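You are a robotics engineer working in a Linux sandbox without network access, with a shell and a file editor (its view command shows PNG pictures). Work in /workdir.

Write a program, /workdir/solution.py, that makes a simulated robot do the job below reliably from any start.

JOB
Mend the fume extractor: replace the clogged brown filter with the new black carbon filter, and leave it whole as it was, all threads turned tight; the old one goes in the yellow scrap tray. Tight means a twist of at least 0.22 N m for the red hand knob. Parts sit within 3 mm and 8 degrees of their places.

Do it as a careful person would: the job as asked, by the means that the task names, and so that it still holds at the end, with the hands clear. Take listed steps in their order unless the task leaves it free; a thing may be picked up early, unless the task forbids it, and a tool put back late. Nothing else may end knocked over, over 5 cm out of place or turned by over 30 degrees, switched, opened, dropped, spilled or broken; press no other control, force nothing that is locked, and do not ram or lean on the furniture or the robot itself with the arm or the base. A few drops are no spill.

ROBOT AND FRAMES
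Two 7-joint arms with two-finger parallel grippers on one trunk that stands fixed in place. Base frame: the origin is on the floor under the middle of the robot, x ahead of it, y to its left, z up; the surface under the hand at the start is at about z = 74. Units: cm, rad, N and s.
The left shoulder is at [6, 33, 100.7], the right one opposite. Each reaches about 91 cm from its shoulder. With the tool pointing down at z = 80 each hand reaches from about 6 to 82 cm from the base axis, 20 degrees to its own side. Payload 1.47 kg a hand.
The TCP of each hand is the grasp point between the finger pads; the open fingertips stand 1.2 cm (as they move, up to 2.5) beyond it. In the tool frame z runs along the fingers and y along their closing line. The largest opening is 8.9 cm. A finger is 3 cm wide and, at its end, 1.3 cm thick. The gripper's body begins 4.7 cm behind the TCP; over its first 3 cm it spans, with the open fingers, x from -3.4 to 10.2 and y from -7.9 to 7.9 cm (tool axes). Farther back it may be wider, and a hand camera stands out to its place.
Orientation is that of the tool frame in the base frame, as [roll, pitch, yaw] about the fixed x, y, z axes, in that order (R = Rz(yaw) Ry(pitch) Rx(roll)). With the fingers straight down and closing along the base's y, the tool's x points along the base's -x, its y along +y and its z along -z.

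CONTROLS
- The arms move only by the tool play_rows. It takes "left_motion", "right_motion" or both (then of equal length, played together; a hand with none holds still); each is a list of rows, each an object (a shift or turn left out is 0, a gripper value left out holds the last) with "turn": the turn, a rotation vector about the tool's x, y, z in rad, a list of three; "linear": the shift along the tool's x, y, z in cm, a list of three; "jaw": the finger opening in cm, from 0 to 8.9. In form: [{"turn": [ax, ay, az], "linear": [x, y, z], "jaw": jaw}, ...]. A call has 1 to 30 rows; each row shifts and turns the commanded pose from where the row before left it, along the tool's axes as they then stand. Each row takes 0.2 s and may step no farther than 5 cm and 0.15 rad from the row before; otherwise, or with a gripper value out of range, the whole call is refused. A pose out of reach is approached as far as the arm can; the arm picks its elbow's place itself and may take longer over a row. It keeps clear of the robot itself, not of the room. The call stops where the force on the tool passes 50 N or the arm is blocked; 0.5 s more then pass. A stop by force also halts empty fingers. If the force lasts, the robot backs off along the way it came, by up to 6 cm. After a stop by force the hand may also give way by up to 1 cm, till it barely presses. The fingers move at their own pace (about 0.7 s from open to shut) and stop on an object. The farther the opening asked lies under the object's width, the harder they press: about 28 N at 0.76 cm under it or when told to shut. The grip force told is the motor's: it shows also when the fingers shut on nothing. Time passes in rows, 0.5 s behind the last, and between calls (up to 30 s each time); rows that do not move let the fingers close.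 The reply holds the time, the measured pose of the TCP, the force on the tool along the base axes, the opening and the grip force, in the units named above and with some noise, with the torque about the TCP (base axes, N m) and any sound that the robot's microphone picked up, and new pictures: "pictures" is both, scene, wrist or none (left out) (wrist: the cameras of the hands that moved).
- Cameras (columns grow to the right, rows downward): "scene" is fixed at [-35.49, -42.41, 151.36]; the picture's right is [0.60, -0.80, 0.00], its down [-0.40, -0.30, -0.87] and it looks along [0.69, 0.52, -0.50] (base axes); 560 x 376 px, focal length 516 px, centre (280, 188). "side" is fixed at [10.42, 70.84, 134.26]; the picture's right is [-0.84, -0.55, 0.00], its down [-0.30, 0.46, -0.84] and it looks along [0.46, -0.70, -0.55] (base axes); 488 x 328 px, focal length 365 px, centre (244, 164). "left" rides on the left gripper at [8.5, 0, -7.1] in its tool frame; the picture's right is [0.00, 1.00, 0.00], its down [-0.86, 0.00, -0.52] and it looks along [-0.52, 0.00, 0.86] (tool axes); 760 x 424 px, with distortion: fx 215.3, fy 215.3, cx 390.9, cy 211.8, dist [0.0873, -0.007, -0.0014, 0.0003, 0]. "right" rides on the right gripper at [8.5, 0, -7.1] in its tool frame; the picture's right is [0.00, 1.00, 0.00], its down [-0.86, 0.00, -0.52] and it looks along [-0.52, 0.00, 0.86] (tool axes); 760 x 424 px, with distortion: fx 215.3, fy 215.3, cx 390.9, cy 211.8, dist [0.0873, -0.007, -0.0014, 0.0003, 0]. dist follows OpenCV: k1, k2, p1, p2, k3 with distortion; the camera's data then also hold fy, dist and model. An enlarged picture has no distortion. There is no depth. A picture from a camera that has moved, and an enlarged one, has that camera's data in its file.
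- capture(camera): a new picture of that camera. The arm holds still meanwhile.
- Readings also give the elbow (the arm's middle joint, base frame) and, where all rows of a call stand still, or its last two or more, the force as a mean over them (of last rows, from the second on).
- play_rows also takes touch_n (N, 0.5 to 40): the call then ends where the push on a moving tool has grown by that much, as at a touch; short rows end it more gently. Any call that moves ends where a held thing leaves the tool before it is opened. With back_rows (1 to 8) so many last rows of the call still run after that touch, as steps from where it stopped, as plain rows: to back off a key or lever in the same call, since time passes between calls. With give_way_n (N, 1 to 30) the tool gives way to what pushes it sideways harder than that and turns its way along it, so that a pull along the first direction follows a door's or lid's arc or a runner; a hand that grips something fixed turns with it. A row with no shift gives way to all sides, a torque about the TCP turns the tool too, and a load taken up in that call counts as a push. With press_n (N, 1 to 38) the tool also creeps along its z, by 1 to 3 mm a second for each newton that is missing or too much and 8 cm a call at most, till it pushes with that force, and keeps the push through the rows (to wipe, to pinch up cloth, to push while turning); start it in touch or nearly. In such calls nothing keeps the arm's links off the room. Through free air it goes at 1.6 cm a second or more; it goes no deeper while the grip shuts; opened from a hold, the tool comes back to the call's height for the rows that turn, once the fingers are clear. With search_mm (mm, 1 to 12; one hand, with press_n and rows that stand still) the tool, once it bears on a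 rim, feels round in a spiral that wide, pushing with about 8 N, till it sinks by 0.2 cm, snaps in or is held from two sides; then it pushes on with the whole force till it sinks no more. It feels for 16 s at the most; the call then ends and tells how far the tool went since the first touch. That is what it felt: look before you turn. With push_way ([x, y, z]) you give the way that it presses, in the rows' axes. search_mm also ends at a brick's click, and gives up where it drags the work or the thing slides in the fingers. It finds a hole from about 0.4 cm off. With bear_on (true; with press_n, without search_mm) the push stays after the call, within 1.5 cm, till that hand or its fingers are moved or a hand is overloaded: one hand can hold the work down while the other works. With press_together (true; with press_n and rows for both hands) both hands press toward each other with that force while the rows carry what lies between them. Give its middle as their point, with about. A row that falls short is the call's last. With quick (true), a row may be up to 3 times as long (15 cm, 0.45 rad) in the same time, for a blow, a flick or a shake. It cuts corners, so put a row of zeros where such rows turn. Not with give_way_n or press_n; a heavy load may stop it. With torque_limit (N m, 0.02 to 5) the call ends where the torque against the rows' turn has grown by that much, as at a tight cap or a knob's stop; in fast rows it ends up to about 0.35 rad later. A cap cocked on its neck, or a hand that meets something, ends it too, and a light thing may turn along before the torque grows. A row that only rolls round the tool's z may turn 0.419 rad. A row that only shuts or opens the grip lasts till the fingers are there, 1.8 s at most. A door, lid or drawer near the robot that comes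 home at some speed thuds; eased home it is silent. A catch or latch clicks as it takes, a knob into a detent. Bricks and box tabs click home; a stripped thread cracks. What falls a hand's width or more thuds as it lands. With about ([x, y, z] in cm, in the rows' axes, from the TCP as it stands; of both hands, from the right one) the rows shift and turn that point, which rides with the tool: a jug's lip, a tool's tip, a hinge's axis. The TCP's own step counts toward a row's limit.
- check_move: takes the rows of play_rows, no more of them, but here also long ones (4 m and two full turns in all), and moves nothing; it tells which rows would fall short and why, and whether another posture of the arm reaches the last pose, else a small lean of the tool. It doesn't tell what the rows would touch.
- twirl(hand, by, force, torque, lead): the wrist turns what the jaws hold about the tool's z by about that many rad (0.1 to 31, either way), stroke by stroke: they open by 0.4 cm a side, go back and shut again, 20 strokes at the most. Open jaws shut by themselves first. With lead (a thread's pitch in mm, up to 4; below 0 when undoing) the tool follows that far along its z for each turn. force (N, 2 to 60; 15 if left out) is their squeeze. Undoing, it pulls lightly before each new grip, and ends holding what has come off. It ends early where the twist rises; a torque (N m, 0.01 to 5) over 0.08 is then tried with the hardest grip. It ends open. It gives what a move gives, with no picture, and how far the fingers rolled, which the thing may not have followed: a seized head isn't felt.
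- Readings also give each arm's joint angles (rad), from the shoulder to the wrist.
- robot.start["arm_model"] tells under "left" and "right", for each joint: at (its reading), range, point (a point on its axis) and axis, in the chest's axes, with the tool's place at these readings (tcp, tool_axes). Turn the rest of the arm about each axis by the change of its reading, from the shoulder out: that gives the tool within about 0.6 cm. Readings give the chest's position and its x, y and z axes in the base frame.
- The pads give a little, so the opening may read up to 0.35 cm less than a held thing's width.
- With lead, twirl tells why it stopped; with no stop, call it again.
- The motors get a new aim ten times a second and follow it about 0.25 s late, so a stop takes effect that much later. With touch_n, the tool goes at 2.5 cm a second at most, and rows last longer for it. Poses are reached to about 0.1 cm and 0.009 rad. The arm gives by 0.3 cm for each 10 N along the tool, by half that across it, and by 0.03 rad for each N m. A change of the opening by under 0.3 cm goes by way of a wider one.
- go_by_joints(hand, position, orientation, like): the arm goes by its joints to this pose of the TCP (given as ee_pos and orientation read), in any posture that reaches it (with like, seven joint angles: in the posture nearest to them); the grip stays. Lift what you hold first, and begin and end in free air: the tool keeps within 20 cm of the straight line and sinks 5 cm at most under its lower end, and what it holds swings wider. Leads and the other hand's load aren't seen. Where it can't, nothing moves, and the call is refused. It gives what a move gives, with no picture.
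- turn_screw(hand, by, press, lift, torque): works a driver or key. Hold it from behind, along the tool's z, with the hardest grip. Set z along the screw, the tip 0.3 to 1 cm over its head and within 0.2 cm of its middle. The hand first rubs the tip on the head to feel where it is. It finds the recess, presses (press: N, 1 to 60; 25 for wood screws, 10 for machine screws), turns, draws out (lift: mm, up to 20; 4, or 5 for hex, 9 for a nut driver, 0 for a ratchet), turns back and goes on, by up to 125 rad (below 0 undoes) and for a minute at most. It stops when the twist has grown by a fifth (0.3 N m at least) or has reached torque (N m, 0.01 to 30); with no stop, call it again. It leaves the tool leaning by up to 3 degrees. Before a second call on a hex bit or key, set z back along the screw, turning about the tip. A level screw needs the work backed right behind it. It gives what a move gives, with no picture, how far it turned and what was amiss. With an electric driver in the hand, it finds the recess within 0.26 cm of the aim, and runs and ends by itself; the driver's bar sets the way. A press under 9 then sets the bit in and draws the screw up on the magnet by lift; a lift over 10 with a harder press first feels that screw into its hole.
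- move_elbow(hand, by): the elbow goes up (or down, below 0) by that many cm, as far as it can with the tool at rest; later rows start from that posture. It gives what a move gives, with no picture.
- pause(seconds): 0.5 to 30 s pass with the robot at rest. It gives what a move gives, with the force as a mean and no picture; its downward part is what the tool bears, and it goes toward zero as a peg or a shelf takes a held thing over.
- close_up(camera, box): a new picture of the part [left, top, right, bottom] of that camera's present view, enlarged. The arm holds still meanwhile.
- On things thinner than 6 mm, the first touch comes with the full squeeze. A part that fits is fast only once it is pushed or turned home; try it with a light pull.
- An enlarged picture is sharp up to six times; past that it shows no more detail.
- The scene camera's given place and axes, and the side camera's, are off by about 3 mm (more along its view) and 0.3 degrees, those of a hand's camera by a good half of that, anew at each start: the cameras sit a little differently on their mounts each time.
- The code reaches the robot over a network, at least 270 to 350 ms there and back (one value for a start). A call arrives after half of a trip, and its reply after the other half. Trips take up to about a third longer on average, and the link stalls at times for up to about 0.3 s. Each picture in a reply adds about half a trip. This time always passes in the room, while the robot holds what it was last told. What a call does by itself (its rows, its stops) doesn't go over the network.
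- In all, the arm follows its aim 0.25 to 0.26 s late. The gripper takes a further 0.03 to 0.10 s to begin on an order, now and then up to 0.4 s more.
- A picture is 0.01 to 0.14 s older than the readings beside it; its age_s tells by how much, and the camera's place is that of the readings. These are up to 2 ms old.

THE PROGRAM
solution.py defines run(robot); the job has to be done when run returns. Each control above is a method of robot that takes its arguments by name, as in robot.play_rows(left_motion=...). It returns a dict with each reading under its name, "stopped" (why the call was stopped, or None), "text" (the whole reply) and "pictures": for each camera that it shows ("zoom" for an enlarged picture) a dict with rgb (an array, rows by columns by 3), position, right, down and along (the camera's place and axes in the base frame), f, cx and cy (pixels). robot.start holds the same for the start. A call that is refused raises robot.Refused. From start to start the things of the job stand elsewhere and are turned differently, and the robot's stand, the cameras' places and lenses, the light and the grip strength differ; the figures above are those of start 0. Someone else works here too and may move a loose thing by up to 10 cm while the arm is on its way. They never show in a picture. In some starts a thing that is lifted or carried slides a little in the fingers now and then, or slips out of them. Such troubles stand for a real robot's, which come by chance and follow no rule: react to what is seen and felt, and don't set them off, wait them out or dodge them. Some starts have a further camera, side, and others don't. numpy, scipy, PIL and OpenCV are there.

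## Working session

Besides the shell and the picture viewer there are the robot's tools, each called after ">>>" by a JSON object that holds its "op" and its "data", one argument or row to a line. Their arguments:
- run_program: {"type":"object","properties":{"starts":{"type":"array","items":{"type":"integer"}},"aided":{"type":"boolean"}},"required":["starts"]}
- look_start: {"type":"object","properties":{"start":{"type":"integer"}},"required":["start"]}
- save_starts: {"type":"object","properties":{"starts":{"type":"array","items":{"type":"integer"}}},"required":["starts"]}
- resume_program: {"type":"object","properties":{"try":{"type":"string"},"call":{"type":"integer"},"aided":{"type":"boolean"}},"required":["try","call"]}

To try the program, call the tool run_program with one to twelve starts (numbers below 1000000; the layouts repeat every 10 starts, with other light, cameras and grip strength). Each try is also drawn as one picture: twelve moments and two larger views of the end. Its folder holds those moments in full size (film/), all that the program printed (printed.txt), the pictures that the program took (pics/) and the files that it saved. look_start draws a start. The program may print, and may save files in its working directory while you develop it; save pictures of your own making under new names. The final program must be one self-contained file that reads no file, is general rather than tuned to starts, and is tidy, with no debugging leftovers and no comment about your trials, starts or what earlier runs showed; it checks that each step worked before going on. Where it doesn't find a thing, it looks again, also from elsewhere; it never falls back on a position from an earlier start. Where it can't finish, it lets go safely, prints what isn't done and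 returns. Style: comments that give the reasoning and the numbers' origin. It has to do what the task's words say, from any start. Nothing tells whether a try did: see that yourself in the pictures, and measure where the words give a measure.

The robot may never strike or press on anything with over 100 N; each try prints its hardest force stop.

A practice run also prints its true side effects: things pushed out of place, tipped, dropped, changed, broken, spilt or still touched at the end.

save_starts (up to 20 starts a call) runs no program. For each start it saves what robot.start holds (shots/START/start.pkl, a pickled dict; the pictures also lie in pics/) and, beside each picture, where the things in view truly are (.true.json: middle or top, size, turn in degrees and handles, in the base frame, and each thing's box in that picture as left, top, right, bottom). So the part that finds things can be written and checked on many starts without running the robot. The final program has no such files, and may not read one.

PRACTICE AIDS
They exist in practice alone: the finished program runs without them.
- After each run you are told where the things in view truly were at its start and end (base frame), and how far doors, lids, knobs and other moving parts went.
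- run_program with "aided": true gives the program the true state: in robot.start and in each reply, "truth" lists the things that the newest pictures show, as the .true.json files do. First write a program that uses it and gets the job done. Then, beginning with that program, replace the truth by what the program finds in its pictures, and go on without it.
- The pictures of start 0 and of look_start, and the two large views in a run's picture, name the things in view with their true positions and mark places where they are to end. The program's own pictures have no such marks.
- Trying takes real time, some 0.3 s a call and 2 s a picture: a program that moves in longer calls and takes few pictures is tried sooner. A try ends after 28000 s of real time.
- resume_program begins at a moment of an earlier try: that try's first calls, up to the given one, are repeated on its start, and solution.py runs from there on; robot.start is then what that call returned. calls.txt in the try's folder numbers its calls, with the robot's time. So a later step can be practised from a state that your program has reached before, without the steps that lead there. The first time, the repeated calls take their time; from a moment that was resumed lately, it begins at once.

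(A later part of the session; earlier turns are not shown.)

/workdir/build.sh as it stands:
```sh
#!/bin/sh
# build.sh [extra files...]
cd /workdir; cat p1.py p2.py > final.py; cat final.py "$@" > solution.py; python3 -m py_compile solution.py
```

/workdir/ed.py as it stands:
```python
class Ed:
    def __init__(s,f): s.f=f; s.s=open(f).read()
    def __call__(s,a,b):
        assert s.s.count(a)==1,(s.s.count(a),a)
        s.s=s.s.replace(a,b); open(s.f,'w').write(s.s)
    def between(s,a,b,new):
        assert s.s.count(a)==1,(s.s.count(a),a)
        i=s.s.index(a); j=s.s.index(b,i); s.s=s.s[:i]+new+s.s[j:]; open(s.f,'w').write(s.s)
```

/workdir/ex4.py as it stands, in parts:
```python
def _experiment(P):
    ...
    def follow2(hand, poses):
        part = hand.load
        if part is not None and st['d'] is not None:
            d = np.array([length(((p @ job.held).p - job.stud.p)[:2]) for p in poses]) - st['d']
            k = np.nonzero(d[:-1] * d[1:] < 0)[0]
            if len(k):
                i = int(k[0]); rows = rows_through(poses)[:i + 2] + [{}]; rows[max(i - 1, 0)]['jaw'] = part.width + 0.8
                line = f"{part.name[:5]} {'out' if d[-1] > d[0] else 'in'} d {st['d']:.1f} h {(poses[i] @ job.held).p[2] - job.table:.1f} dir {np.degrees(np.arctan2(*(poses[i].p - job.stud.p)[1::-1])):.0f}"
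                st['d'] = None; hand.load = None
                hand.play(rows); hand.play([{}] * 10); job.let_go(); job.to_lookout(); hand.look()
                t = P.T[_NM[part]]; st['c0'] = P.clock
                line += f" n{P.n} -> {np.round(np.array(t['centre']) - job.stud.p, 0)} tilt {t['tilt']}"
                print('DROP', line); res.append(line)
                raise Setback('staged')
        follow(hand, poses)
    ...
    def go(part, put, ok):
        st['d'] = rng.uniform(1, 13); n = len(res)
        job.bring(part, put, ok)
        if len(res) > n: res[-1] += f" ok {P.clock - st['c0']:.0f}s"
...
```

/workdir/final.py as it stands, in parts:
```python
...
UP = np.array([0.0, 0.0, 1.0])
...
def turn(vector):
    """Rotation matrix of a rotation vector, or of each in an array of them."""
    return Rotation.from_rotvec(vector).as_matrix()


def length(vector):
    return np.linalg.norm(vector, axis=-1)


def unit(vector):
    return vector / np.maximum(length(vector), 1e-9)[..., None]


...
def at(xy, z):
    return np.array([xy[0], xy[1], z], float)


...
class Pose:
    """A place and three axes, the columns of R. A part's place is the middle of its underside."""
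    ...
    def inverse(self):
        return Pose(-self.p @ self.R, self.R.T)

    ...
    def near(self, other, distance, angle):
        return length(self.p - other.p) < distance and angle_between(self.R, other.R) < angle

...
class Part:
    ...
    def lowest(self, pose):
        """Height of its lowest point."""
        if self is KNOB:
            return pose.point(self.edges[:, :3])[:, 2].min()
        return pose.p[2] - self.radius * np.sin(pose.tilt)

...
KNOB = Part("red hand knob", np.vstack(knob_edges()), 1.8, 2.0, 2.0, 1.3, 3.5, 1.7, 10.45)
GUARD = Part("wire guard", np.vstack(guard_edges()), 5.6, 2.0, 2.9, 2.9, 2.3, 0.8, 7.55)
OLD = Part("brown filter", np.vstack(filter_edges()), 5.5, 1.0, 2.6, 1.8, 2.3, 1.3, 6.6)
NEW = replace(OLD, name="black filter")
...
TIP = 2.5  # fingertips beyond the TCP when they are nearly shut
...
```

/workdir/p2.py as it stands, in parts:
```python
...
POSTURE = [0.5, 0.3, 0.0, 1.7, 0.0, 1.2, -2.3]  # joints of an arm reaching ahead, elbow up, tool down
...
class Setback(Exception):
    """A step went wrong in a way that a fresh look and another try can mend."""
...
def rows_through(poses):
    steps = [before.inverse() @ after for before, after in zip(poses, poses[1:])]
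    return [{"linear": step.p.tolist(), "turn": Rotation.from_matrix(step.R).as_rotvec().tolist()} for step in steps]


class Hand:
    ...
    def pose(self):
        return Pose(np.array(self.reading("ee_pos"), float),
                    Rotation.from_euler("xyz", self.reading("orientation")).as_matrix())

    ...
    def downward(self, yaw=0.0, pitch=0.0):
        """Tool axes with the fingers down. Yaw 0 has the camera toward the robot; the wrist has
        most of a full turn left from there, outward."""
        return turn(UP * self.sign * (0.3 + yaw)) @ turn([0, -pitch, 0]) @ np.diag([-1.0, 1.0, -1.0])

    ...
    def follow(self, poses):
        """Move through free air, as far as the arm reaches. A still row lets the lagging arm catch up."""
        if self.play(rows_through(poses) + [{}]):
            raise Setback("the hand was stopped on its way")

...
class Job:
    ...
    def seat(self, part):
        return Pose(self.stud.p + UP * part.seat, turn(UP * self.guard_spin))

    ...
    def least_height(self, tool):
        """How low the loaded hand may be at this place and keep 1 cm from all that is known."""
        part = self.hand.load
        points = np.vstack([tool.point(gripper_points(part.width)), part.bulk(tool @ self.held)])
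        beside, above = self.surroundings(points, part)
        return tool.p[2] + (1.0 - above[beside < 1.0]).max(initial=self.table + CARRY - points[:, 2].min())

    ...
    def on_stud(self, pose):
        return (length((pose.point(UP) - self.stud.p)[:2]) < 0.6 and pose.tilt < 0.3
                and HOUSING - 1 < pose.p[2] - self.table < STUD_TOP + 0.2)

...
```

>>> {"op": "run_program", "data": {
  "starts": [50,30,31,36,37],
  "aided": true
}}

```text
start 50: the program ran to its end; ended at 626 s after 295 calls; force stops 0; side effects: none; picture: runs/016_start50/film.png
truly, at the start (base frame, cm): black carbon filter middle [47.7, -1.9, 75.3], turned 130.0 degrees; wire guard middle [60.5, 11.0, 83.0], turned -90.0 degrees; red hand knob middle [60.5, 11.0, 85.5], turned -90.0 degrees; clogged brown filter middle [60.5, 11.0, 81.9], turned -90.0 degrees; fume scrap top [46.5, 27.5, 74.4], turned -90.0 degrees; brown probe block middle [39.7, -20.5, 75.2], turned -84.0 degrees; brown probe block middle [39.7, -25.3, 75.2], turned -90.0 degrees; yellow scrap tray middle [46.5, 27.5, 75.5], turned -90.0 degrees; brown probe block middle [39.7, -30.1, 75.2], turned -83.0 degrees; clear press plate middle [48.5, -30.0, 75.6], turned -90.0 degrees; white end stop middle [58.0, -23.0, 75.6], turned -90.0 degrees; brown probe block middle [39.7, -34.9, 75.2], turned -96.0 degrees
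truly, at the end (base frame, cm): black carbon filter middle [42.4, -4.1, 75.3], turned 164.0 degrees; wire guard middle [43.2, 11.0, 75.4], turned -92.0 degrees; red hand knob middle [60.6, -2.6, 75.0], turned 134.0 degrees; clogged brown filter middle [46.7, 27.5, 75.7], turned -93.0 degrees; fume scrap top [46.5, 27.5, 74.4], turned -90.0 degrees; brown probe block middle [39.7, -20.5, 75.2], turned -84.0 degrees; brown probe block middle [39.7, -25.3, 75.2], turned -90.0 degrees; white end stop middle [58.0, -23.0, 75.6], turned -90.0 degrees; brown probe block middle [39.7, -30.1, 75.2], turned -83.0 degrees; clear press plate middle [48.5, -30.0, 75.6], turned -90.0 degrees; white end stop middle [66.2, -24.0, 75.6], turned 90.0 degrees; brown probe block middle [39.7, -34.9, 75.2], turned -96.0 degrees; yellow scrap tray middle [46.5, 27.5, 75.5], turned -90.0 degrees; brown probe block middle [39.7, -39.7, 75.2], turned -89.0 degrees; brown probe block middle [39.7, -44.5, 75.2], turned -92.0 degrees; sample strip middle [48.5, -51.5, 75.5], turned -90.0 degrees
EXC Unfinished('flipped')

start 30: the program ran to its end; ended at 561 s after 244 calls; force stops 0; side effects: none; picture: runs/016_start30/film.png
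truly, at the start (base frame, cm): black carbon filter middle [47.7, -1.9, 75.3], turned 130.0 degrees; wire guard middle [60.5, 11.0, 83.0], turned -90.0 degrees; red hand knob middle [60.5, 11.0, 85.5], turned -90.0 degrees; clogged brown filter middle [60.5, 11.0, 81.9], turned -90.0 degrees; fume scrap top [46.5, 27.5, 74.4], turned -90.0 degrees; yellow scrap tray middle [46.5, 27.5, 75.5], turned -90.0 degrees; brown probe block middle [39.7, -20.5, 75.2], turned -84.0 degrees; brown probe block middle [39.7, -25.3, 75.2], turned -90.0 degrees; brown probe block middle [39.7, -30.1, 75.2], turned -83.0 degrees; clear press plate middle [48.5, -30.0, 75.6], turned -90.0 degrees; white end stop middle [58.0, -23.0, 75.6], turned -90.0 degrees; brown probe block middle [39.7, -34.9, 75.2], turned -96.0 degrees
truly, at the end (base frame, cm): black carbon filter middle [50.4, -5.0, 75.3], turned 159.0 degrees; wire guard middle [43.1, 11.0, 75.4], turned -92.0 degrees; red hand knob middle [65.4, -3.9, 75.0], turned 35.0 degrees; clogged brown filter middle [46.5, 27.7, 75.7], turned -93.0 degrees; fume scrap top [46.5, 27.5, 74.4], turned -90.0 degrees; brown probe block middle [39.7, -20.5, 75.2], turned -84.0 degrees; white end stop middle [58.0, -23.0, 75.6], turned -90.0 degrees; brown probe block middle [39.7, -25.3, 75.2], turned -90.0 degrees; white end stop middle [66.2, -24.0, 75.6], turned 90.0 degrees; clear press plate middle [48.5, -30.0, 75.6], turned -90.0 degrees; brown probe block middle [39.7, -30.1, 75.2], turned -83.0 degrees; brown probe block middle [39.7, -34.9, 75.2], turned -96.0 degrees; yellow scrap tray middle [46.5, 27.5, 75.5], turned -90.0 degrees; leaflet middle [82.0, 10.9, 87.3], turned -102.0 degrees; brown probe block middle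 [39.7, -39.7, 75.2], turned -89.0 degrees; brown probe block middle [39.7, -44.5, 75.2], turned -92.0 degrees
EXC Unfinished('flipped')

start 31: the program ran to its end; ended at 776 s after 378 calls; force stops 0; side effects: none; picture: runs/016_start31/film.png
truly, at the start (base frame, cm): black carbon filter middle [42.2, -21.0, 75.3], turned 21.0 degrees; wire guard middle [55.5, -4.0, 83.0], turned -90.0 degrees; red hand knob middle [55.5, -4.0, 85.5], turned -90.0 degrees; clogged brown filter middle [55.5, -4.0, 81.9], turned -90.0 degrees; fume scrap top [41.5, 12.5, 74.4], turned -90.0 degrees; yellow scrap tray middle [41.5, 12.5, 75.5], turned -90.0 degrees; brown probe block middle [34.7, -35.5, 75.2], turned -84.0 degrees; brown probe block middle [34.7, -40.3, 75.2], turned -90.0 degrees
truly, at the end (base frame, cm): black carbon filter middle [52.2, -16.4, 75.6], turned 124.0 degrees; wire guard middle [38.4, -4.4, 75.4], turned -88.0 degrees; red hand knob middle [56.5, 9.6, 75.0], turned -135.0 degrees; clogged brown filter middle [41.4, 12.6, 75.7], turned -88.0 degrees; fume scrap top [41.5, 12.5, 74.4], turned -90.0 degrees; white end stop middle [53.0, -38.0, 75.6], turned -90.0 degrees; white end stop middle [61.2, -39.0, 75.6], turned 90.0 degrees; leaflet middle [79.0, -10.9, 87.3], turned -96.0 degrees; brown probe block middle [34.7, -35.5, 75.2], turned -84.0 degrees; brown probe block middle [34.7, -40.3, 75.2], turned -90.0 degrees; clear press plate middle [43.5, -45.0, 75.6], turned -90.0 degrees; yellow scrap tray middle [41.5, 12.5, 75.5], turned -90.0 degrees; brown probe block middle [34.7, -45.1, 75.2], turned -83.0 degrees; brown probe block middle [34.7, -49.9, 75.2], turned -96.0 degrees; brown probe block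 middle [34.7, -54.7, 75.2], turned -88.0 degrees

start 36: the program ran to its end; ended at 400 s after 136 calls; force stops 0; side effects: none; picture: runs/016_start36/film.png
truly, at the start (base frame, cm): black carbon filter middle [42.8, -2.3, 75.3], turned 72.0 degrees; wire guard middle [55.5, 6.0, 83.0], turned -90.0 degrees; red hand knob middle [55.5, 6.0, 85.5], turned -90.0 degrees; clogged brown filter middle [55.5, 6.0, 81.9], turned -90.0 degrees; fume scrap top [41.5, 22.5, 74.4], turned -90.0 degrees; yellow scrap tray middle [41.5, 22.5, 75.5], turned -90.0 degrees; brown probe block middle [34.7, -25.5, 75.2], turned -84.0 degrees; brown probe block middle [34.7, -30.3, 75.2], turned -90.0 degrees; white end stop middle [53.0, -28.0, 75.6], turned -90.0 degrees; clear press plate middle [43.5, -35.0, 75.6], turned -90.0 degrees; brown probe block middle [34.7, -35.1, 75.2], turned -83.0 degrees
truly, at the end (base frame, cm): black carbon filter middle [32.5, 0.1, 75.3], turned 81.0 degrees; wire guard middle [53.9, -11.5, 75.4], turned -93.0 degrees; red hand knob middle [41.4, 8.0, 75.0], turned 74.0 degrees; clogged brown filter middle [41.5, 22.5, 75.7], turned -92.0 degrees; fume scrap top [41.5, 22.5, 74.4], turned -90.0 degrees; yellow scrap tray middle [41.5, 22.5, 75.5], turned -90.0 degrees; brown probe block middle [34.7, -25.5, 75.2], turned -84.0 degrees; brown probe block middle [34.7, -30.3, 75.2], turned -90.0 degrees; white end stop middle [53.0, -28.0, 75.6], turned -90.0 degrees; brown probe block middle [34.7, -35.1, 75.2], turned -83.0 degrees; brown probe block middle [34.7, -44.7, 75.2], turned -89.0 degrees; brown probe block middle [34.7, -49.5, 75.2], turned -92.0 degrees; brown probe block middle [34.7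, -39.9, 75.2], turned -96.0 degrees; clear press plate middle [43.5, -35.0, 75.6], turned -90.0 degrees; sample strip middle [43.5, -56.5, 75.5], turned -90.0 degrees; white end stop middle [61.2, -29.0, 75.6], turned 90.0 degrees
EXC Unfinished('flipped')

start 37: the program ran to its end; ended at 501 s after 208 calls; force stops 0; side effects: fume filter on the floor; fume filter is still touched; picture: runs/016_start37/film.png
truly, at the start (base frame, cm): black carbon filter middle [45.7, -9.6, 75.3], turned 133.0 degrees; wire guard middle [60.5, -4.0, 83.0], turned -90.0 degrees; red hand knob middle [60.5, -4.0, 85.5], turned -90.0 degrees; clogged brown filter middle [60.5, -4.0, 81.9], turned -90.0 degrees; fume scrap top [46.5, 12.5, 74.4], turned -90.0 degrees; brown probe block middle [39.7, -35.5, 75.2], turned -84.0 degrees; brown probe block middle [39.7, -40.3, 75.2], turned -90.0 degrees; yellow scrap tray middle [46.5, 12.5, 75.5], turned -90.0 degrees; white end stop middle [58.0, -38.0, 75.6], turned -90.0 degrees; clear press plate middle [48.5, -45.0, 75.6], turned -90.0 degrees; brown probe block middle [39.7, -45.1, 75.2], turned -83.0 degrees; brown probe block middle [39.7, -49.9, 75.2], turned -96.0 degrees; white end stop middle [66.2, -39.0, 75.6], turned 90.0 degrees; brown probe block middle [39.7, -54.7, 75.2], turned -89.0 degrees
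truly, at the end (base frame, cm): black carbon filter middle [16.0, -4.5, 9.2], turned 125.0 degrees; wire guard middle [53.7, -21.4, 75.4], turned -88.0 degrees; red hand knob middle [43.1, 0.0, 75.0], turned -148.0 degrees; clogged brown filter middle [46.6, 12.6, 75.7], turned -87.0 degrees; fume scrap top [46.5, 12.5, 74.4], turned -90.0 degrees; yellow scrap tray middle [46.5, 12.5, 75.5], turned -90.0 degrees; brown probe block middle [39.7, -35.5, 75.2], turned -84.0 degrees; brown probe block middle [39.7, -40.3, 75.2], turned -90.0 degrees
EXC Unfinished('flipped')
```

```bash
cd /workdir && for d in runs/016_start*; do echo $d; cat $d/res.txt; done
```

```text
runs/016_start30
black in d 4.4 h 12.5 dir -135 n141 -> [-5. -5.  8.] tilt 11 ok 42s
black out d 5.9 h 12.5 dir -130 n193 -> [-4. -6.  8.] tilt 13 ok 30s
black in d 5.6 h 12.5 dir -130 n237 -> [-10. -16.   1.] tilt 180
runs/016_start31
black in d 6.4 h 12.5 dir -128 n123 -> [ -5. -13.   2.] tilt 2 ok 46s
black out d 4.8 h 12.5 dir -130 n172 -> [-4. -5.  9.] tilt 11 ok 30s
black in d 6.2 h 12.5 dir -129 n217 -> [ -8. -13.   1.] tilt 0 ok 48s
black out d 7.8 h 7.6 dir -127 n269 -> [ -6. -14.   1.] tilt 0 ok 20s
black in d 8.0 h 7.6 dir -113 n307 -> [ -4. -13.   2.] tilt 2 ok 54s
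black out d 3.9 h 12.5 dir -128 n362 -> [ -3. -12.   2.] tilt 3 ok 25s
runs/016_start36
black in d 7.5 h 12.5 dir -147 n129 -> [-23.  -6.   1.] tilt 180
runs/016_start37
black in d 5.1 h 12.5 dir -159 n121 -> [-13.  -2.   1.] tilt 0 ok 36s
black out d 6.8 h 12.5 dir -152 n165 -> [-13.  -3.   1.] tilt 0 ok 18s
black in d 6.6 h 12.5 dir -168 n201 -> [-45.  -0. -65.] tilt 119
runs/016_start50
black in d 4.3 h 12.5 dir -135 n127 -> [-12. -11.   1.] tilt 0 ok 45s
black out d 5.8 h 12.5 dir -135 n178 -> [-5. -5.  8.] tilt 11 ok 38s
black in d 6.4 h 12.5 dir -135 n229 -> [-11. -10.   1.] tilt 0 ok 55s
black out d 7.0 h 12.5 dir -135 n288 -> [-18. -15.   1.] tilt 180
```

```bash
cd /workdir && cp p1.py p1_v3.py && cp p2.py p2_v3.py && cat > e.py <<'E'
from ed import Ed
e=Ed('p2.py')
e('''class Hand:
''','''def eased(poses, step):
    """The same way with poses put in between, so that no row is longer than step or turns by over 0.14."""
    way = poses[:1]
    for before, after in zip(poses, poses[1:]):
        shift, swing = after.p - before.p, Rotation.from_matrix(before.R.T @ after.R).as_rotvec()
        count = int(max(length(shift) / step, length(swing) / 0.1401)) + 1
        way += [Pose(before.p + shift * k / count, before.R @ turn(swing * k / count)) for k in range(1, count + 1)]
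    return way


class Hand:
''')
e('''    def reaches(self, target):
        rows = rows_through(self.way(target, 20.0, 0.6))
        return "every row is in reach" in self.robot.check_move(**{f"{self.side}_motion": rows})["text"]
''','''    def can_follow(self, poses):
        rows = rows_through(poses[:-1:len(poses) // 15 + 1] + poses[-1:])
        return "every row is in reach" in self.robot.check_move(**{f"{self.side}_motion": rows})["text"]

    def reaches(self, target):
        return self.can_follow(self.way(target, 20.0, 0.6))
''')
e('''TRAVEL = 19.0''','''SLOPE = 0.55  # a little less than that of the line from the stud's top to the housing's edge
TRAVEL = 19.0''')
e.between('''    def carry(self, target):''','''    def on_stud(self, pose):''','''    def low_way(self, target, slope):
        """Tool poses that bring the load over a place as low as things allow.

        Round the extractor a disc is tilted outward by slope. If it slips out there, it slides
        down off the stud and the housing; a level one would strike them on one side and tumble.
        """
        way = self.hand.way(Pose(at(target.p, self.hand.pose.p[2]), target.R), 1.2)
        loads = [tool @ self.held for tool in way]
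        tools = []
        for load in loads:
            out = at(load.p - self.stud.p, 0)
            # The tilt comes and goes within 2.5 cm: at the ends of the way, and 15 from the stud.
            share = min(length(load.p - loads[0].p), length(load.p - loads[-1].p), 15 - length(out)) / 2.5
            swing = np.cross(load.axis, UP + np.tan(slope) * unit(out)) * np.clip(share, 0, 1) * (slope > 0)
            tools.append(Pose(load.p, turn(unit(swing) * np.arcsin(length(swing) * np.cos(slope))) @ load.R)
                         @ self.held.inverse())
        # Within 0.8 of the next height already, so that it does not cut the corner of what it climbs.
        heights = ndimage.grey_dilation([self.least_height(tool) for tool in tools], structure=[-0.8, 0, -0.8])
        return eased(way[:1] + [Pose(at(tool.p, z), tool.R) for tool, z in zip(tools, heights)], 2.0)

    def carry(self, target):
        hand = self.hand
        for slope in (0.0,) if hand.load is KNOB else (SLOPE, SLOPE / 2, 0.0):
            poses = self.low_way(target, slope)
            if hand.can_follow(poses):
                break
        hand.follow(poses)
        if not hand.pose.near(poses[-1], 1.0, 0.1):
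            raise Setback("the load did not get where it was sent")

''')
E
python3 e.py && ./build.sh && cat > t11.py <<'E'
from final import *
class H(Hand):
    def __init__(s,p,R,load):
        s.side='left'; s.sign=1; s.load=load
        s.reply={'left_ee_pos':p,'left_orientation':Rotation.from_matrix(R).as_euler('xyz'),'left_joint angles':POSTURE}
job=Job(None); job.stud=Pose(np.array([60.5,6,74.])); job.tray=Pose(np.array([46.5,22.5,74.]))
for part,known in ((GUARD,{OLD:job.seat(OLD)}),(NEW,{})):
  job.known=known
  h=H([0,0,0],np.eye(3),part); R=h.downward(); job.held=Pose(UP*(TIP-part.depth+part.height),R)
  for a,b in (([60.5,6,86.2],[43,5,74]),([50,-6,76],[60.5,6,86.2])):
    t0=Pose(np.array(a,float))@job.held.inverse(); job.hand=H(t0.p,t0.R,part)
    print(part.name)
    for t in job.low_way(Pose(np.array(b,float))@job.held.inverse(),SLOPE):
        l=t@job.held; print('  d %.1f z %.1f tilt %.0f low %.1f'%(length((l.p-job.stud.p)[:2]),l.p[2]-74,np.degrees(l.tilt),part.lowest(l)-74),end=';')
    print()
E
python3 t11.py
```

```text
wire guard
  d 0.0 z 12.2 tilt 0 low 12.2;  d 0.0 z 12.5 tilt 0 low 12.5;  d 0.6 z 12.4 tilt 7 low 11.7;  d 1.2 z 12.3 tilt 14 low 11.0;  d 1.7 z 12.1 tilt 22 low 10.1;  d 2.3 z 12.0 tilt 29 low 9.3;  d 3.5 z 11.2 tilt 32 low 8.3;  d 4.7 z 10.4 tilt 32 low 7.4;  d 5.8 z 9.6 tilt 32 low 6.7;  d 7.0 z 8.8 tilt 32 low 5.9;  d 8.2 z 7.4 tilt 32 low 4.5;  d 9.3 z 6.7 tilt 32 low 3.8;  d 10.5 z 6.7 tilt 32 low 3.8;  d 11.7 z 6.7 tilt 32 low 3.8;  d 12.9 z 6.3 tilt 27 low 3.8;  d 13.4 z 5.7 tilt 19 low 3.8;  d 14.0 z 5.1 tilt 12 low 4.0;  d 14.6 z 4.6 tilt 6 low 4.0;  d 15.2 z 4.0 tilt 0 low 4.0;  d 16.4 z 3.8 tilt 0 low 3.8;  d 17.5 z 3.8 tilt 0 low 3.8;
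wire guard
  d 15.9 z 2.0 tilt 0 low 2.0;  d 15.9 z 3.5 tilt 0 low 3.5;  d 15.9 z 5.0 tilt 0 low 5.0;  d 15.9 z 6.6 tilt 0 low 6.6;  d 14.8 z 7.4 tilt 2 low 7.2;  d 14.2 z 7.0 tilt 9 low 6.1;  d 13.7 z 6.8 tilt 16 low 5.2;  d 13.1 z 6.7 tilt 24 low 4.4;  d 12.5 z 6.7 tilt 31 low 3.8;  d 11.4 z 6.9 tilt 32 low 4.0;  d 10.3 z 7.5 tilt 32 low 4.6;  d 9.1 z 8.3 tilt 32 low 5.4;  d 8.0 z 9.0 tilt 32 low 6.1;  d 6.8 z 9.1 tilt 32 low 6.1;  d 5.7 z 9.8 tilt 32 low 6.9;  d 4.6 z 10.5 tilt 32 low 7.6;  d 3.4 z 11.3 tilt 32 low 8.3;  d 2.3 z 12.0 tilt 28 low 9.3;  d 1.7 z 12.2 tilt 21 low 10.2;  d 1.1 z 12.4 tilt 14 low 11.1;  d 0.6 z 12.4 tilt 7 low 11.7;  d 0.0 z 12.5 tilt 0 low 12.5;
black filter
  d 0.0 z 12.2 tilt 0 low 12.2;  d 0.0 z 12.5 tilt 0 low 12.5;  d 0.6 z 12.4 tilt 7 low 11.7;  d 1.2 z 12.3 tilt 14 low 11.0;  d 1.7 z 12.1 tilt 22 low 10.1;  d 2.3 z 11.9 tilt 29 low 9.2;  d 3.5 z 11.2 tilt 32 low 8.3;  d 4.7 z 10.4 tilt 32 low 7.5;  d 5.8 z 9.6 tilt 32 low 6.8;  d 7.0 z 8.8 tilt 32 low 6.0;  d 8.2 z 7.3 tilt 32 low 4.4;  d 9.3 z 6.7 tilt 32 low 3.8;  d 10.5 z 6.7 tilt 32 low 3.8;  d 11.7 z 6.7 tilt 32 low 3.8;  d 12.9 z 6.3 tilt 27 low 3.8;  d 13.4 z 5.7 tilt 19 low 3.9;  d 14.0 z 5.1 tilt 12 low 4.0;  d 14.6 z 4.6 tilt 6 low 4.0;  d 15.2 z 4.0 tilt 0 low 4.0;  d 16.4 z 3.8 tilt 0 low 3.8;  d 17.5 z 3.8 tilt 0 low 3.8;
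black filter
  d 15.9 z 2.0 tilt 0 low 2.0;  d 15.9 z 3.5 tilt 0 low 3.5;  d 15.9 z 5.1 tilt 0 low 5.1;  d 15.9 z 6.6 tilt 0 low 6.6;  d 14.8 z 7.4 tilt 2 low 7.2;  d 14.2 z 7.0 tilt 9 low 6.1;  d 13.7 z 6.7 tilt 16 low 5.2;  d 13.1 z 6.7 tilt 24 low 4.4;  d 12.5 z 6.6 tilt 31 low 3.8;  d 11.4 z 7.0 tilt 32 low 4.1;  d 10.3 z 7.5 tilt 32 low 4.6;  d 9.1 z 8.3 tilt 32 low 5.4;  d 8.0 z 9.0 tilt 32 low 6.1;  d 6.8 z 9.7 tilt 32 low 6.8;  d 5.7 z 10.5 tilt 32 low 7.6;  d 4.6 z 10.5 tilt 32 low 7.6;  d 3.4 z 11.3 tilt 32 low 8.4;  d 2.3 z 12.0 tilt 28 low 9.3;  d 1.7 z 12.1 tilt 21 low 10.2;  d 1.1 z 12.4 tilt 14 low 11.1;  d 0.6 z 12.4 tilt 7 low 11.8;  d 0.0 z 12.5 tilt 0 low 12.5;
```

```bash
cd /workdir && cat > e.py <<'E'
from ed import Ed
e=Ed('p2.py')
e.between('''            out = at(load.p - self.stud.p, 0)
''','''        # Within 0.8''','''            out = at(load.p - self.stud.p, 0)
            # The tilt comes and goes within 2.5 cm: at the ends of the way, and well clear of the housing.
            share = min(length(load.p - loads[0].p), length(load.p - loads[-1].p), 18 - length(out)) / 2.5
            tilt = np.clip(share, 0, 1) * np.clip(slope - load.axis @ unit(out), 0, slope)
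            tools.append(Pose(load.p, turn(np.cross(UP, unit(out)) * tilt) @ load.R) @ self.held.inverse())
''')
E
python3 e.py && sed -i 's/rng.uniform(1, 13)/rng.uniform(1.5, 10)/; s/^_SEED, _NG, _NF = .*/_SEED, _NG, _NF = 1, 2, 3/' ex4.py && sed -i "s/ dir {np.degrees/ tl {np.degrees((poses[i] @ job.held).tilt):.0f} dir {np.degrees/" ex4.py && ./build.sh dev.py ex4.py
```

```text
(no output)
```

>>> {"op": "run_program", "data": {
  "starts": [30,31,36,37,38,44],
  "aided": true
}}

```text
start 30: the program ran to its end; ended at 1267 s after 698 calls; force stops 0; side effects: none; picture: runs/017_start30/film.png
truly, at the start (base frame, cm): black carbon filter middle [47.7, -1.9, 75.3], turned 130.0 degrees; wire guard middle [60.5, 11.0, 83.0], turned -90.0 degrees; red hand knob middle [60.5, 11.0, 85.5], turned -90.0 degrees; clogged brown filter middle [60.5, 11.0, 81.9], turned -90.0 degrees; fume scrap top [46.5, 27.5, 74.4], turned -90.0 degrees; yellow scrap tray middle [46.5, 27.5, 75.5], turned -90.0 degrees; brown probe block middle [39.7, -20.5, 75.2], turned -84.0 degrees; brown probe block middle [39.7, -25.3, 75.2], turned -90.0 degrees; brown probe block middle [39.7, -30.1, 75.2], turned -83.0 degrees; clear press plate middle [48.5, -30.0, 75.6], turned -90.0 degrees; white end stop middle [58.0, -23.0, 75.6], turned -90.0 degrees; brown probe block middle [39.7, -34.9, 75.2], turned -96.0 degrees
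truly, at the end (base frame, cm): black carbon filter middle [47.6, -1.5, 75.3], turned 60.0 degrees; wire guard middle [42.6, 11.4, 75.4], turned 143.0 degrees; red hand knob middle [60.5, -2.6, 75.0], turned 135.0 degrees; clogged brown filter middle [46.6, 27.7, 75.7], turned -104.0 degrees; fume scrap top [46.5, 27.5, 74.4], turned -90.0 degrees; brown probe block middle [39.7, -20.5, 75.2], turned -84.0 degrees; white end stop middle [58.0, -23.0, 75.6], turned -90.0 degrees; brown probe block middle [39.7, -25.3, 75.2], turned -90.0 degrees; clear press plate middle [48.5, -30.0, 75.6], turned -90.0 degrees; white end stop middle [66.2, -24.0, 75.6], turned 90.0 degrees; yellow scrap tray middle [46.5, 27.5, 75.5], turned -90.0 degrees; brown probe block middle [39.7, -30.1, 75.2], turned -83.0 degrees; brown probe block middle [39.7, -34.9, 75.2], turned -96.0 degrees; leaflet middle [82.0, 10.9, 87.3], turned -102.0 degrees; brown probe block middle [39.7, -44.5, 75.2], turned -92.0 degrees; brown probe block middle [39.7, -39.7, 75.2], turned -89.0 degrees

start 31: the program ran to its end; ended at 1280 s after 684 calls; force stops 0; side effects: none; picture: runs/017_start31/film.png
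truly, at the start (base frame, cm): black carbon filter middle [42.2, -21.0, 75.3], turned 21.0 degrees; wire guard middle [55.5, -4.0, 83.0], turned -90.0 degrees; red hand knob middle [55.5, -4.0, 85.5], turned -90.0 degrees; clogged brown filter middle [55.5, -4.0, 81.9], turned -90.0 degrees; fume scrap top [41.5, 12.5, 74.4], turned -90.0 degrees; yellow scrap tray middle [41.5, 12.5, 75.5], turned -90.0 degrees; brown probe block middle [34.7, -35.5, 75.2], turned -84.0 degrees; brown probe block middle [34.7, -40.3, 75.2], turned -90.0 degrees
truly, at the end (base frame, cm): black carbon filter middle [44.5, -17.3, 75.3], turned 54.0 degrees; wire guard middle [38.7, -4.6, 75.4], turned 29.0 degrees; red hand knob middle [56.4, 9.6, 75.0], turned -133.0 degrees; clogged brown filter middle [41.3, 12.6, 75.7], turned -73.0 degrees; fume scrap top [41.5, 12.5, 74.4], turned -90.0 degrees; brown probe block middle [34.7, -35.5, 75.2], turned -84.0 degrees; white end stop middle [53.0, -38.0, 75.6], turned -90.0 degrees; brown probe block middle [34.7, -40.3, 75.2], turned -90.0 degrees; white end stop middle [61.2, -39.0, 75.6], turned 90.0 degrees; clear press plate middle [43.5, -45.0, 75.6], turned -90.0 degrees; brown probe block middle [34.7, -45.1, 75.2], turned -83.0 degrees; yellow scrap tray middle [41.5, 12.5, 75.5], turned -90.0 degrees; leaflet middle [79.0, -10.9, 87.3], turned -96.0 degrees; brown probe block middle [34.7, -49.9, 75.2], turned -96.0 degrees; brown probe block middle [34.7, -54.7, 75.2], turned -88.0 degrees; brown probe block middle [34.7, -59.5, 75.2], turned -92.0 degrees

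start 36: the program ran to its end; ended at 755 s after 252 calls; force stops 0; side effects: none; picture: runs/017_start36/film.png
truly, at the start (base frame, cm): black carbon filter middle [42.8, -2.3, 75.3], turned 72.0 degrees; wire guard middle [55.5, 6.0, 83.0], turned -90.0 degrees; red hand knob middle [55.5, 6.0, 85.5], turned -90.0 degrees; clogged brown filter middle [55.5, 6.0, 81.9], turned -90.0 degrees; fume scrap top [41.5, 22.5, 74.4], turned -90.0 degrees; yellow scrap tray middle [41.5, 22.5, 75.5], turned -90.0 degrees; brown probe block middle [34.7, -25.5, 75.2], turned -84.0 degrees; brown probe block middle [34.7, -30.3, 75.2], turned -90.0 degrees; white end stop middle [53.0, -28.0, 75.6], turned -90.0 degrees; clear press plate middle [43.5, -35.0, 75.6], turned -90.0 degrees; brown probe block middle [34.7, -35.1, 75.2], turned -83.0 degrees
truly, at the end (base frame, cm): black carbon filter middle [42.8, -2.3, 75.3], turned 72.0 degrees; wire guard middle [49.6, -13.5, 75.5], turned 99.0 degrees; red hand knob middle [41.3, 8.1, 75.0], turned 74.0 degrees; clogged brown filter middle [55.5, 6.0, 81.9], turned -90.0 degrees; fume scrap top [41.5, 22.5, 74.4], turned -90.0 degrees; yellow scrap tray middle [41.5, 22.5, 75.5], turned -90.0 degrees; leaflet middle [78.2, 5.1, 87.3], turned -89.0 degrees; white end stop middle [53.0, -28.0, 75.6], turned -90.0 degrees; brown probe block middle [34.7, -25.5, 75.2], turned -84.0 degrees; white end stop middle [61.2, -29.0, 75.6], turned 90.0 degrees; brown probe block middle [34.7, -30.3, 75.2], turned -90.0 degrees; clear press plate middle [43.5, -35.0, 75.6], turned -90.0 degrees; brown probe block middle [34.7, -35.1, 75.2], turned -83.0 degrees
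EXC Unfinished('the wire guard is not to be found within reach of either hand')

start 37: the program ran to its end; ended at 582 s after 142 calls; force stops 0; side effects: none; picture: runs/017_start37/film.png
truly, at the start (base frame, cm): black carbon filter middle [45.7, -9.6, 75.3], turned 133.0 degrees; wire guard middle [60.5, -4.0, 83.0], turned -90.0 degrees; red hand knob middle [60.5, -4.0, 85.5], turned -90.0 degrees; clogged brown filter middle [60.5, -4.0, 81.9], turned -90.0 degrees; fume scrap top [46.5, 12.5, 74.4], turned -90.0 degrees; brown probe block middle [39.7, -35.5, 75.2], turned -84.0 degrees; brown probe block middle [39.7, -40.3, 75.2], turned -90.0 degrees; yellow scrap tray middle [46.5, 12.5, 75.5], turned -90.0 degrees; white end stop middle [58.0, -38.0, 75.6], turned -90.0 degrees; clear press plate middle [48.5, -45.0, 75.6], turned -90.0 degrees; brown probe block middle [39.7, -45.1, 75.2], turned -83.0 degrees; brown probe block middle [39.7, -49.9, 75.2], turned -96.0 degrees; white end stop middle [66.2, -39.0, 75.6], turned 90.0 degrees; brown probe block middle [39.7, -54.7, 75.2], turned -89.0 degrees
truly, at the end (base frame, cm): black carbon filter middle [45.7, -9.6, 75.3], turned 133.0 degrees; wire guard middle [54.3, -19.9, 75.5], turned 111.0 degrees; red hand knob middle [43.1, 0.0, 75.0], turned -150.0 degrees; clogged brown filter middle [60.5, -4.0, 81.9], turned -90.0 degrees; fume scrap top [46.5, 12.5, 74.4], turned -90.0 degrees; yellow scrap tray middle [46.5, 12.5, 75.5], turned -90.0 degrees; leaflet middle [87.3, -5.1, 87.3], turned -78.0 degrees; brown probe block middle [39.7, -45.1, 75.2], turned -83.0 degrees; brown probe block middle [39.7, -40.3, 75.2], turned -90.0 degrees; brown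 probe block middle [39.7, -49.9, 75.2], turned -96.0 degrees; brown probe block middle [39.7, -35.5, 75.2], turned -84.0 degrees; brown probe block middle [39.7, -54.7, 75.2], turned -89.0 degrees; brown probe block middle [39.7, -59.5, 75.2], turned -92.0 degrees; clear press plate middle [48.5, -45.0, 75.6], turned -90.0 degrees
EXC Unfinished('the wire guard is not to be found within reach of either hand')

start 38: the program ran to its end; ended at 730 s after 221 calls; force stops 0; side effects: none; picture: runs/017_start38/film.png
truly, at the start (base frame, cm): black carbon filter middle [43.0, -20.6, 75.3], turned 82.0 degrees; wire guard middle [60.5, -9.0, 83.0], turned -90.0 degrees; red hand knob middle [60.5, -9.0, 85.5], turned -90.0 degrees; clogged brown filter middle [60.5, -9.0, 81.9], turned -90.0 degrees; fume scrap top [46.5, 7.5, 74.4], turned -90.0 degrees; brown probe block middle [39.7, -40.5, 75.2], turned -84.0 degrees; brown probe block middle [39.7, -45.3, 75.2], turned -90.0 degrees; brown probe block middle [39.7, -50.1, 75.2], turned -83.0 degrees; white end stop middle [58.0, -43.0, 75.6], turned -90.0 degrees; yellow scrap tray middle [46.5, 7.5, 75.5], turned -90.0 degrees; clear press plate middle [48.5, -50.0, 75.6], turned -90.0 degrees; brown probe block middle [39.7, -54.9, 75.2], turned -96.0 degrees
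truly, at the end (base frame, cm): black carbon filter middle [43.0, -20.6, 75.3], turned 83.0 degrees; wire guard middle [42.6, -10.4, 75.5], turned -14.0 degrees; red hand knob middle [57.7, -22.6, 75.0], turned -135.0 degrees; clogged brown filter middle [60.5, -9.0, 81.9], turned -90.0 degrees; fume scrap top [46.5, 7.5, 74.4], turned -90.0 degrees; yellow scrap tray middle [46.5, 7.5, 75.5], turned -90.0 degrees; leaflet middle [79.8, -17.8, 87.3], turned -89.0 degrees; brown probe block middle [39.7, -45.3, 75.2], turned -90.0 degrees; brown probe block middle [39.7, -40.5, 75.2], turned -84.0 degrees; brown probe block middle [39.7, -50.1, 75.2], turned -83.0 degrees; brown probe block middle [39.7, -54.9, 75.2], turned -96.0 degrees; brown probe block middle [39.7, -59.7, 75.2], turned -89.0 degrees; clear press plate middle [48.5, -50.0, 75.6], turned -90.0 degrees; brown probe block middle [39.7, -64.5, 75.2], turned -92.0 degrees
EXC Unfinished('the wire guard is not to be found within reach of either hand')

start 44: the program ran to its end; ended at 1406 s after 842 calls; force stops 0; side effects: fume worn is still touched; picture: runs/017_start44/film.png
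truly, at the start (base frame, cm): black carbon filter middle [55.6, -19.8, 75.3], turned 151.0 degrees; wire guard middle [65.5, -4.0, 83.0], turned -90.0 degrees; red hand knob middle [65.5, -4.0, 85.5], turned -90.0 degrees; clogged brown filter middle [65.5, -4.0, 81.9], turned -90.0 degrees; fume scrap top [51.5, 12.5, 74.4], turned -90.0 degrees; brown probe block middle [44.7, -35.5, 75.2], turned -84.0 degrees; yellow scrap tray middle [51.5, 12.5, 75.5], turned -90.0 degrees; brown probe block middle [44.7, -40.3, 75.2], turned -90.0 degrees; brown probe block middle [44.7, -45.1, 75.2], turned -83.0 degrees; clear press plate middle [53.5, -45.0, 75.6], turned -90.0 degrees; white end stop middle [63.0, -38.0, 75.6], turned -90.0 degrees; brown probe block middle [44.7, -49.9, 75.2], turned -96.0 degrees
truly, at the end (base frame, cm): black carbon filter middle [55.6, -19.8, 75.3], turned 151.0 degrees; wire guard middle [47.9, -4.1, 75.4], turned -30.0 degrees; red hand knob middle [46.5, -14.9, 75.0], turned -90.0 degrees; clogged brown filter middle [63.3, 11.3, 78.9], turned -113.0 degrees; fume scrap top [50.9, 12.5, 74.4], turned -90.0 degrees; yellow scrap tray middle [50.9, 12.5, 75.5], turned -90.0 degrees; leaflet middle [86.6, -7.8, 87.3], turned -101.0 degrees; brown probe block middle [44.7, -45.1, 75.2], turned -83.0 degrees; brown probe block middle [44.7, -40.3, 75.2], turned -90.0 degrees; brown probe block middle [44.7, -49.9, 75.2], turned -96.0 degrees; brown probe block middle [44.7, -35.5, 75.2], turned -84.0 degrees; brown probe block middle [44.7, -54.7, 75.2], turned -89.0 degrees; brown probe block middle [44.7, -59.5, 75.2], turned -92.0 degrees; clear press plate middle [53.5, -45.0, 75.6], turned -90.0 degrees
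EXC Unfinished('the brown filter is not in place after 16 tries')
```

```bash
cd /workdir && for d in runs/017_start*; do echo $d; cat $d/res.txt; done
```

```text
runs/017_start30
wire  out d 8.7 h 7.3 tl 31 dir 178 n84 -> [-10.  -1.   5.] tilt 46 ok 46s
wire  in d 2.9 h 11.1 tl 31 dir 178 n136 -> [-5.  0.  9.] tilt 20 ok 48s
wire  out d 8.0 h 8.8 tl 31 dir 178 n190 -> [-8. -5.  5.] tilt 52 ok 89s
wire  in d 7.7 h 7.5 tl 31 dir 178 n254 -> [-17.   1.   1.] tilt 0 ok 58s
wire  out d 3.0 h 12.0 tl 28 dir 179 n307 -> [-2. -0.  9.] tilt 9 ok 65s
brown out d 7.2 h 9.6 tl 31 dir 130 n374 -> [-4.  5.  8.] tilt 11 ok 32s
black in d 6.5 h 9.8 tl 31 dir -135 n423 -> [-10. -12.   1.] tilt 0 ok 41s
black out d 7.7 h 9.8 tl 31 dir -136 n472 -> [-6. -5.  8.] tilt 11 ok 40s
black in d 4.4 h 10.5 tl 31 dir -136 n525 -> [-4. -4.  8.] tilt 0 ok 33s
black out d 1.6 h 12.4 tl 14 dir -134 n572 -> [-4. -3. 10.] tilt 32 ok 31s
black in d 9.1 h 7.5 tl 31 dir -136 n620 -> [-12.  -9.   1.] tilt 0 ok 44s
black out d 7.6 h 9.0 tl 31 dir -136 n672 -> [-5. -5.  8.] tilt 11 ok 36s
runs/017_start31
wire  out d 5.4 h 10.4 tl 32 dir -178 n82 -> [-5. -0.  9.] tilt 21 ok 36s
wire  in d 4.6 h 10.3 tl 31 dir -170 n135 -> [-10.  -1.   5.] tilt 53 ok 58s
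wire  out d 3.7 h 11.2 tl 31 dir -178 n193 -> [-3.  0.  9.] tilt 13 ok 56s
wire  in d 7.4 h 7.5 tl 32 dir -179 n247 -> [-9.  1.  5.] tilt 59 ok 47s
wire  out d 7.6 h 8.8 tl 31 dir -179 n299 -> [-9.  2.  5.] tilt 57 ok 52s
brown out d 9.5 h 8.3 tl 32 dir 130 n349 -> [-14.  15.   2.] tilt 0 ok 36s
black in d 4.8 h 10.3 tl 31 dir -128 n401 -> [ -6. -11.   5.] tilt 41 ok 40s
black out d 5.3 h 10.5 tl 31 dir -129 n452 -> [-3. -4. 11.] tilt 31 ok 38s
black in d 8.1 h 8.9 tl 31 dir -129 n504 -> [-5. -6.  8.] tilt 13 ok 44s
black out d 1.8 h 12.1 tl 22 dir -131 n559 -> [-3. -3. 11.] tilt 32 ok 34s
black in d 4.4 h 10.5 tl 31 dir -129 n609 -> [-4. -5.  9.] tilt 11 ok 39s
black out d 2.4 h 11.9 tl 29 dir -128 n662 -> [-2. -2. 11.] tilt 47 ok 33s
runs/017_start36
wire  out d 5.1 h 11.4 tl 16 dir -95 n83 -> [-0. -3.  9.] tilt 14 ok 41s
wire  in d 9.8 h 7.5 tl 16 dir -95 n135 -> [ -1. -17.   1.] tilt 0 ok 48s
wire  out d 7.7 h 11.0 tl 15 dir -95 n190 -> [ -6. -19.   1.] tilt 180
runs/017_start37
wire  out d 7.6 h 9.0 tl 31 dir -112 n83 -> [ -6. -16.   2.] tilt 180
runs/017_start38
wire  out d 4.6 h 11.1 tl 32 dir 174 n95 -> [-3.  0.  9.] tilt 11 ok 73s
wire  in d 2.3 h 11.3 tl 31 dir 175 n160 -> [-18.  -1.   2.] tilt 180
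runs/017_start44
wire  out d 3.1 h 12.0 tl 29 dir 179 n92 -> [-2.  0.  9.] tilt 9 ok 90s
wire  in d 9.8 h 6.7 tl 31 dir -180 n173 -> [-13.   1.   1.] tilt 0 ok 51s
wire  out d 3.8 h 11.2 tl 32 dir -179 n229 -> [-4. -0.  9.] tilt 12 ok 38s
wire  in d 9.6 h 6.7 tl 31 dir -180 n279 -> [-15.   0.   1.] tilt 0 ok 80s
wire  out d 4.1 h 11.2 tl 31 dir -179 n352 -> [-3.  0.  9.] tilt 11 ok 34s
brown out d 7.6 h 9.0 tl 31 dir 130 n398 -> [-2. 14.  3.] tilt 19
```

```bash
cd /workdir && awk '/DROP brown/{c++} c>=1' runs/017_start44/trace.txt | cut -c1-190 | grep -v "survey\|let_go\|scan black" | head -70; grep Trying runs/017_start44/trace.txt | sort | uniq -c
```

```text
DROP brown out d 7.6 h 9.0 tl 31 dir 130 n398 -> [-2. 14.  3.] tilt 19
Trying again: staged.
402  805.0 scan brown filter 
402  805.0 see brown filter None
404  807.7 scan brown filter 1.00 [63.69 10.08 76.76] tilt 19.0 spin 8  TRUE [63.5, 9.8, 77.0] 19 -115.0
406  811.3 see brown filter [63.39  9.85 77.29] tilt 18.8 spin -50  TRUE [63.5, 9.8, 77.0] 19 -115.0
      check right hand would fall short: row 1 (row 1: the arm is stretched; short by 7.5 cm and 0.14 
      check right hand would fall short: row 1 (row 1: the arm is stretched; short by 7.6 cm and 0.175
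      check right hand would fall short: row 1 (row 1: the arm is stretched; short by 7.3 cm and 0.175
      check right hand would fall short: row 1 (row 1: the arm is stretched; short by 7.8 cm and 0.244
      check right hand would fall short: row 2 (row 2: the arm is stretched; short by 7.4 cm and 0.262
      check right hand would fall short: row 2 (row 2: the arm is stretched; short by 7.6 cm and 0.349
      check right hand would fall short: row 6, 7, 8, 9, 10 (row 6: the arm is stretched; short by 0.4
      check right hand would fall short: row 2 (row 2: the arm is stretched; short by 7.7 cm and 0.454
      check right hand would fall short: row 2, 3 (row 2: the arm is stretched; short by 1.6 cm and 0.
      check right hand would fall short: row 2, 3 (row 2: the arm is stretched; short by 1.5 cm and 0.
      check right hand would fall short: row 4, 5 (row 4: the arm is stretched; short by 3.8 cm and 0.
      check right hand would fall short: row 5, 6, 7, 8 (row 5: the arm is stretched; short by 0.6 cm 
      check right hand would fall short: row 3, 4 (row 3: the arm is stretched; short by 3.1 cm and 0.
      check right hand would fall short: row 4, 5 (row 4: the arm is stretched; short by 3.8 cm and 0.
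      check right hand would fall short: row 4, 5, 6 (row 4: the arm is stretched; short by 1.5 cm and
      check right hand would fall short: row 5, 6, 7 (row 5: the arm is stretched; short by 2.4 cm and
      check right hand would fall short: row 5, 6, 7 (row 5: the arm is stretched; short by 2.3 cm and
      check right hand would fall short: row 5, 6, 7, 8 (row 5: the arm is stretched; short by 0.7 cm 
      check right hand would fall short: row 3, 4 (row 3: the arm is stretched; short by 3.1 cm and 0.
      check right hand would fall short: row 3, 4 (row 3: the arm is stretched; short by 3.1 cm and 0.
      check right hand would fall short: row 4, 5, 6 (row 4: the arm is stretched; short by 1.5 cm and
      check right hand would fall short: row 5, 6, 7 (row 5: the arm is stretched; short by 2.3 cm and
428  811.3 grasp None
430  822.8 scan brown filter 
431  822.8 scan brown filter 
432  822.8 scan brown filter 
434  829.8 scan brown filter 1.00 [63.75  9.97 76.64] tilt 18.8 spin 4  TRUE [63.5, 9.8, 77.0] 19 -115.0
436  833.3 see brown filter [63.41  9.87 77.28] tilt 18.8 spin -54  TRUE [63.5, 9.8, 77.0] 19 -115.0
      check right hand would fall short: row 1 (row 1: the arm is stretched; short by 8.6 cm and 0.192
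      check right hand would fall short: row 1 (row 1: the arm is stretched; short by 8.9 cm and 0.244
      check right hand would fall short: row 1 (row 1: the arm is stretched; short by 8.6 cm and 0.244
      check right hand would fall short: row 1 (row 1: the arm is stretched; short by 9.2 cm and 0.367
      check right hand would fall short: row 1, 2 (row 1: the arm is stretched; short by 1.3 cm and 0.
      check right hand would fall short: row 1, 2 (row 1: the arm is stretched; short by 1.6 cm and 0.
      check right hand would fall short: row 5, 6, 7, 8, 9, 10 (row 5: the arm is stretched; short by 
      check right hand would fall short: row 1, 2 (row 1: the arm is stretched; short by 1.6 cm and 0.
      check right hand would fall short: row 2, 3 (row 2: the arm is stretched; short by 3.9 cm and 0.
      check right hand would fall short: row 2, 3 (row 2: the arm is stretched; short by 4.1 cm and 0.
      check right hand would fall short: row 3, 4, 5 (row 3: the arm is stretched; short by 2.8 cm and
      check right hand would fall short: row 4, 5, 6, 7, 8 (row 4: the arm is stretched; short by 1.4 
      check right hand would fall short: row 2, 3, 4 (row 2: the arm is stretched; short by 1.6 cm and
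      check right hand would fall short: row 3, 4, 5 (row 3: the arm is stretched; short by 2.8 cm and
      check right hand would fall short: row 3, 4, 5, 6 (row 3: the arm is stretched; short by 1.3 cm 
      check right hand would fall short: row 4, 5, 6, 7 (row 4: the arm is stretched; short by 2.2 cm 
      check right hand would fall short: row 3, 4, 5, 6, 7 (row 3: the arm is stretched; short by 0.3 
      check right hand would fall short: row 4, 5, 6, 7, 8 (row 4: the arm is stretched; short by 1.2 
      check right hand would fall short: row 2, 3, 4 (row 2: the arm is stretched; short by 1.6 cm and
      check right hand would fall short: row 2, 3, 4 (row 2: the arm is stretched; short by 1.6 cm and
      check right hand would fall short: row 3, 4, 5, 6 (row 3: the arm is stretched; short by 1.3 cm 
      check right hand would fall short: row 4, 5, 6, 7 (row 4: the arm is stretched; short by 2.2 cm 
458  833.3 grasp None
460  843.4 scan brown filter 
461  843.4 scan brown filter 
462  843.4 scan brown filter 
464  849.0 scan brown filter 
465  849.0 scan brown filter 
466  849.0 scan brown filter 
   468  859.5 go_by [58.59, -0.2, 104.04] F [-0.2, -0.8, -0.4] gap 4.78 j [1.1, 0.8, -1.2, 1.0, 0.7, 1.7, 0.4] 
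469  859.5 scan brown filter 0.99 [63.47  9.88 76.71] tilt 18.9 spin 6  TRUE [63.5, 9.8, 77.0] 19 -115.0
471  863.6 see brown filter [63.52  9.77 77.22] tilt 19.0 spin -55  TRUE [63.5, 9.8, 77.0] 19 -115.0
      check right hand would fall short: row 4, 5, 6 (row 4: the arm is stretched; short by 1.8 cm and
      check right hand would fall short: row 3, 4, 5 (row 3: the arm is stretched; short by 0.9 cm and
      check right hand would fall short: row 4, 5, 6 (row 4: the arm is stretched; short by 1.7 cm and
      check right hand would fall short: row 3, 4, 5 (row 3: the arm is stretched; short by 0.9 cm and
      6 Trying again: staged.
      2 Trying again: the wire guard slipped out of the fingers.
     16 Trying again: there is no free place for the brown filter.
```

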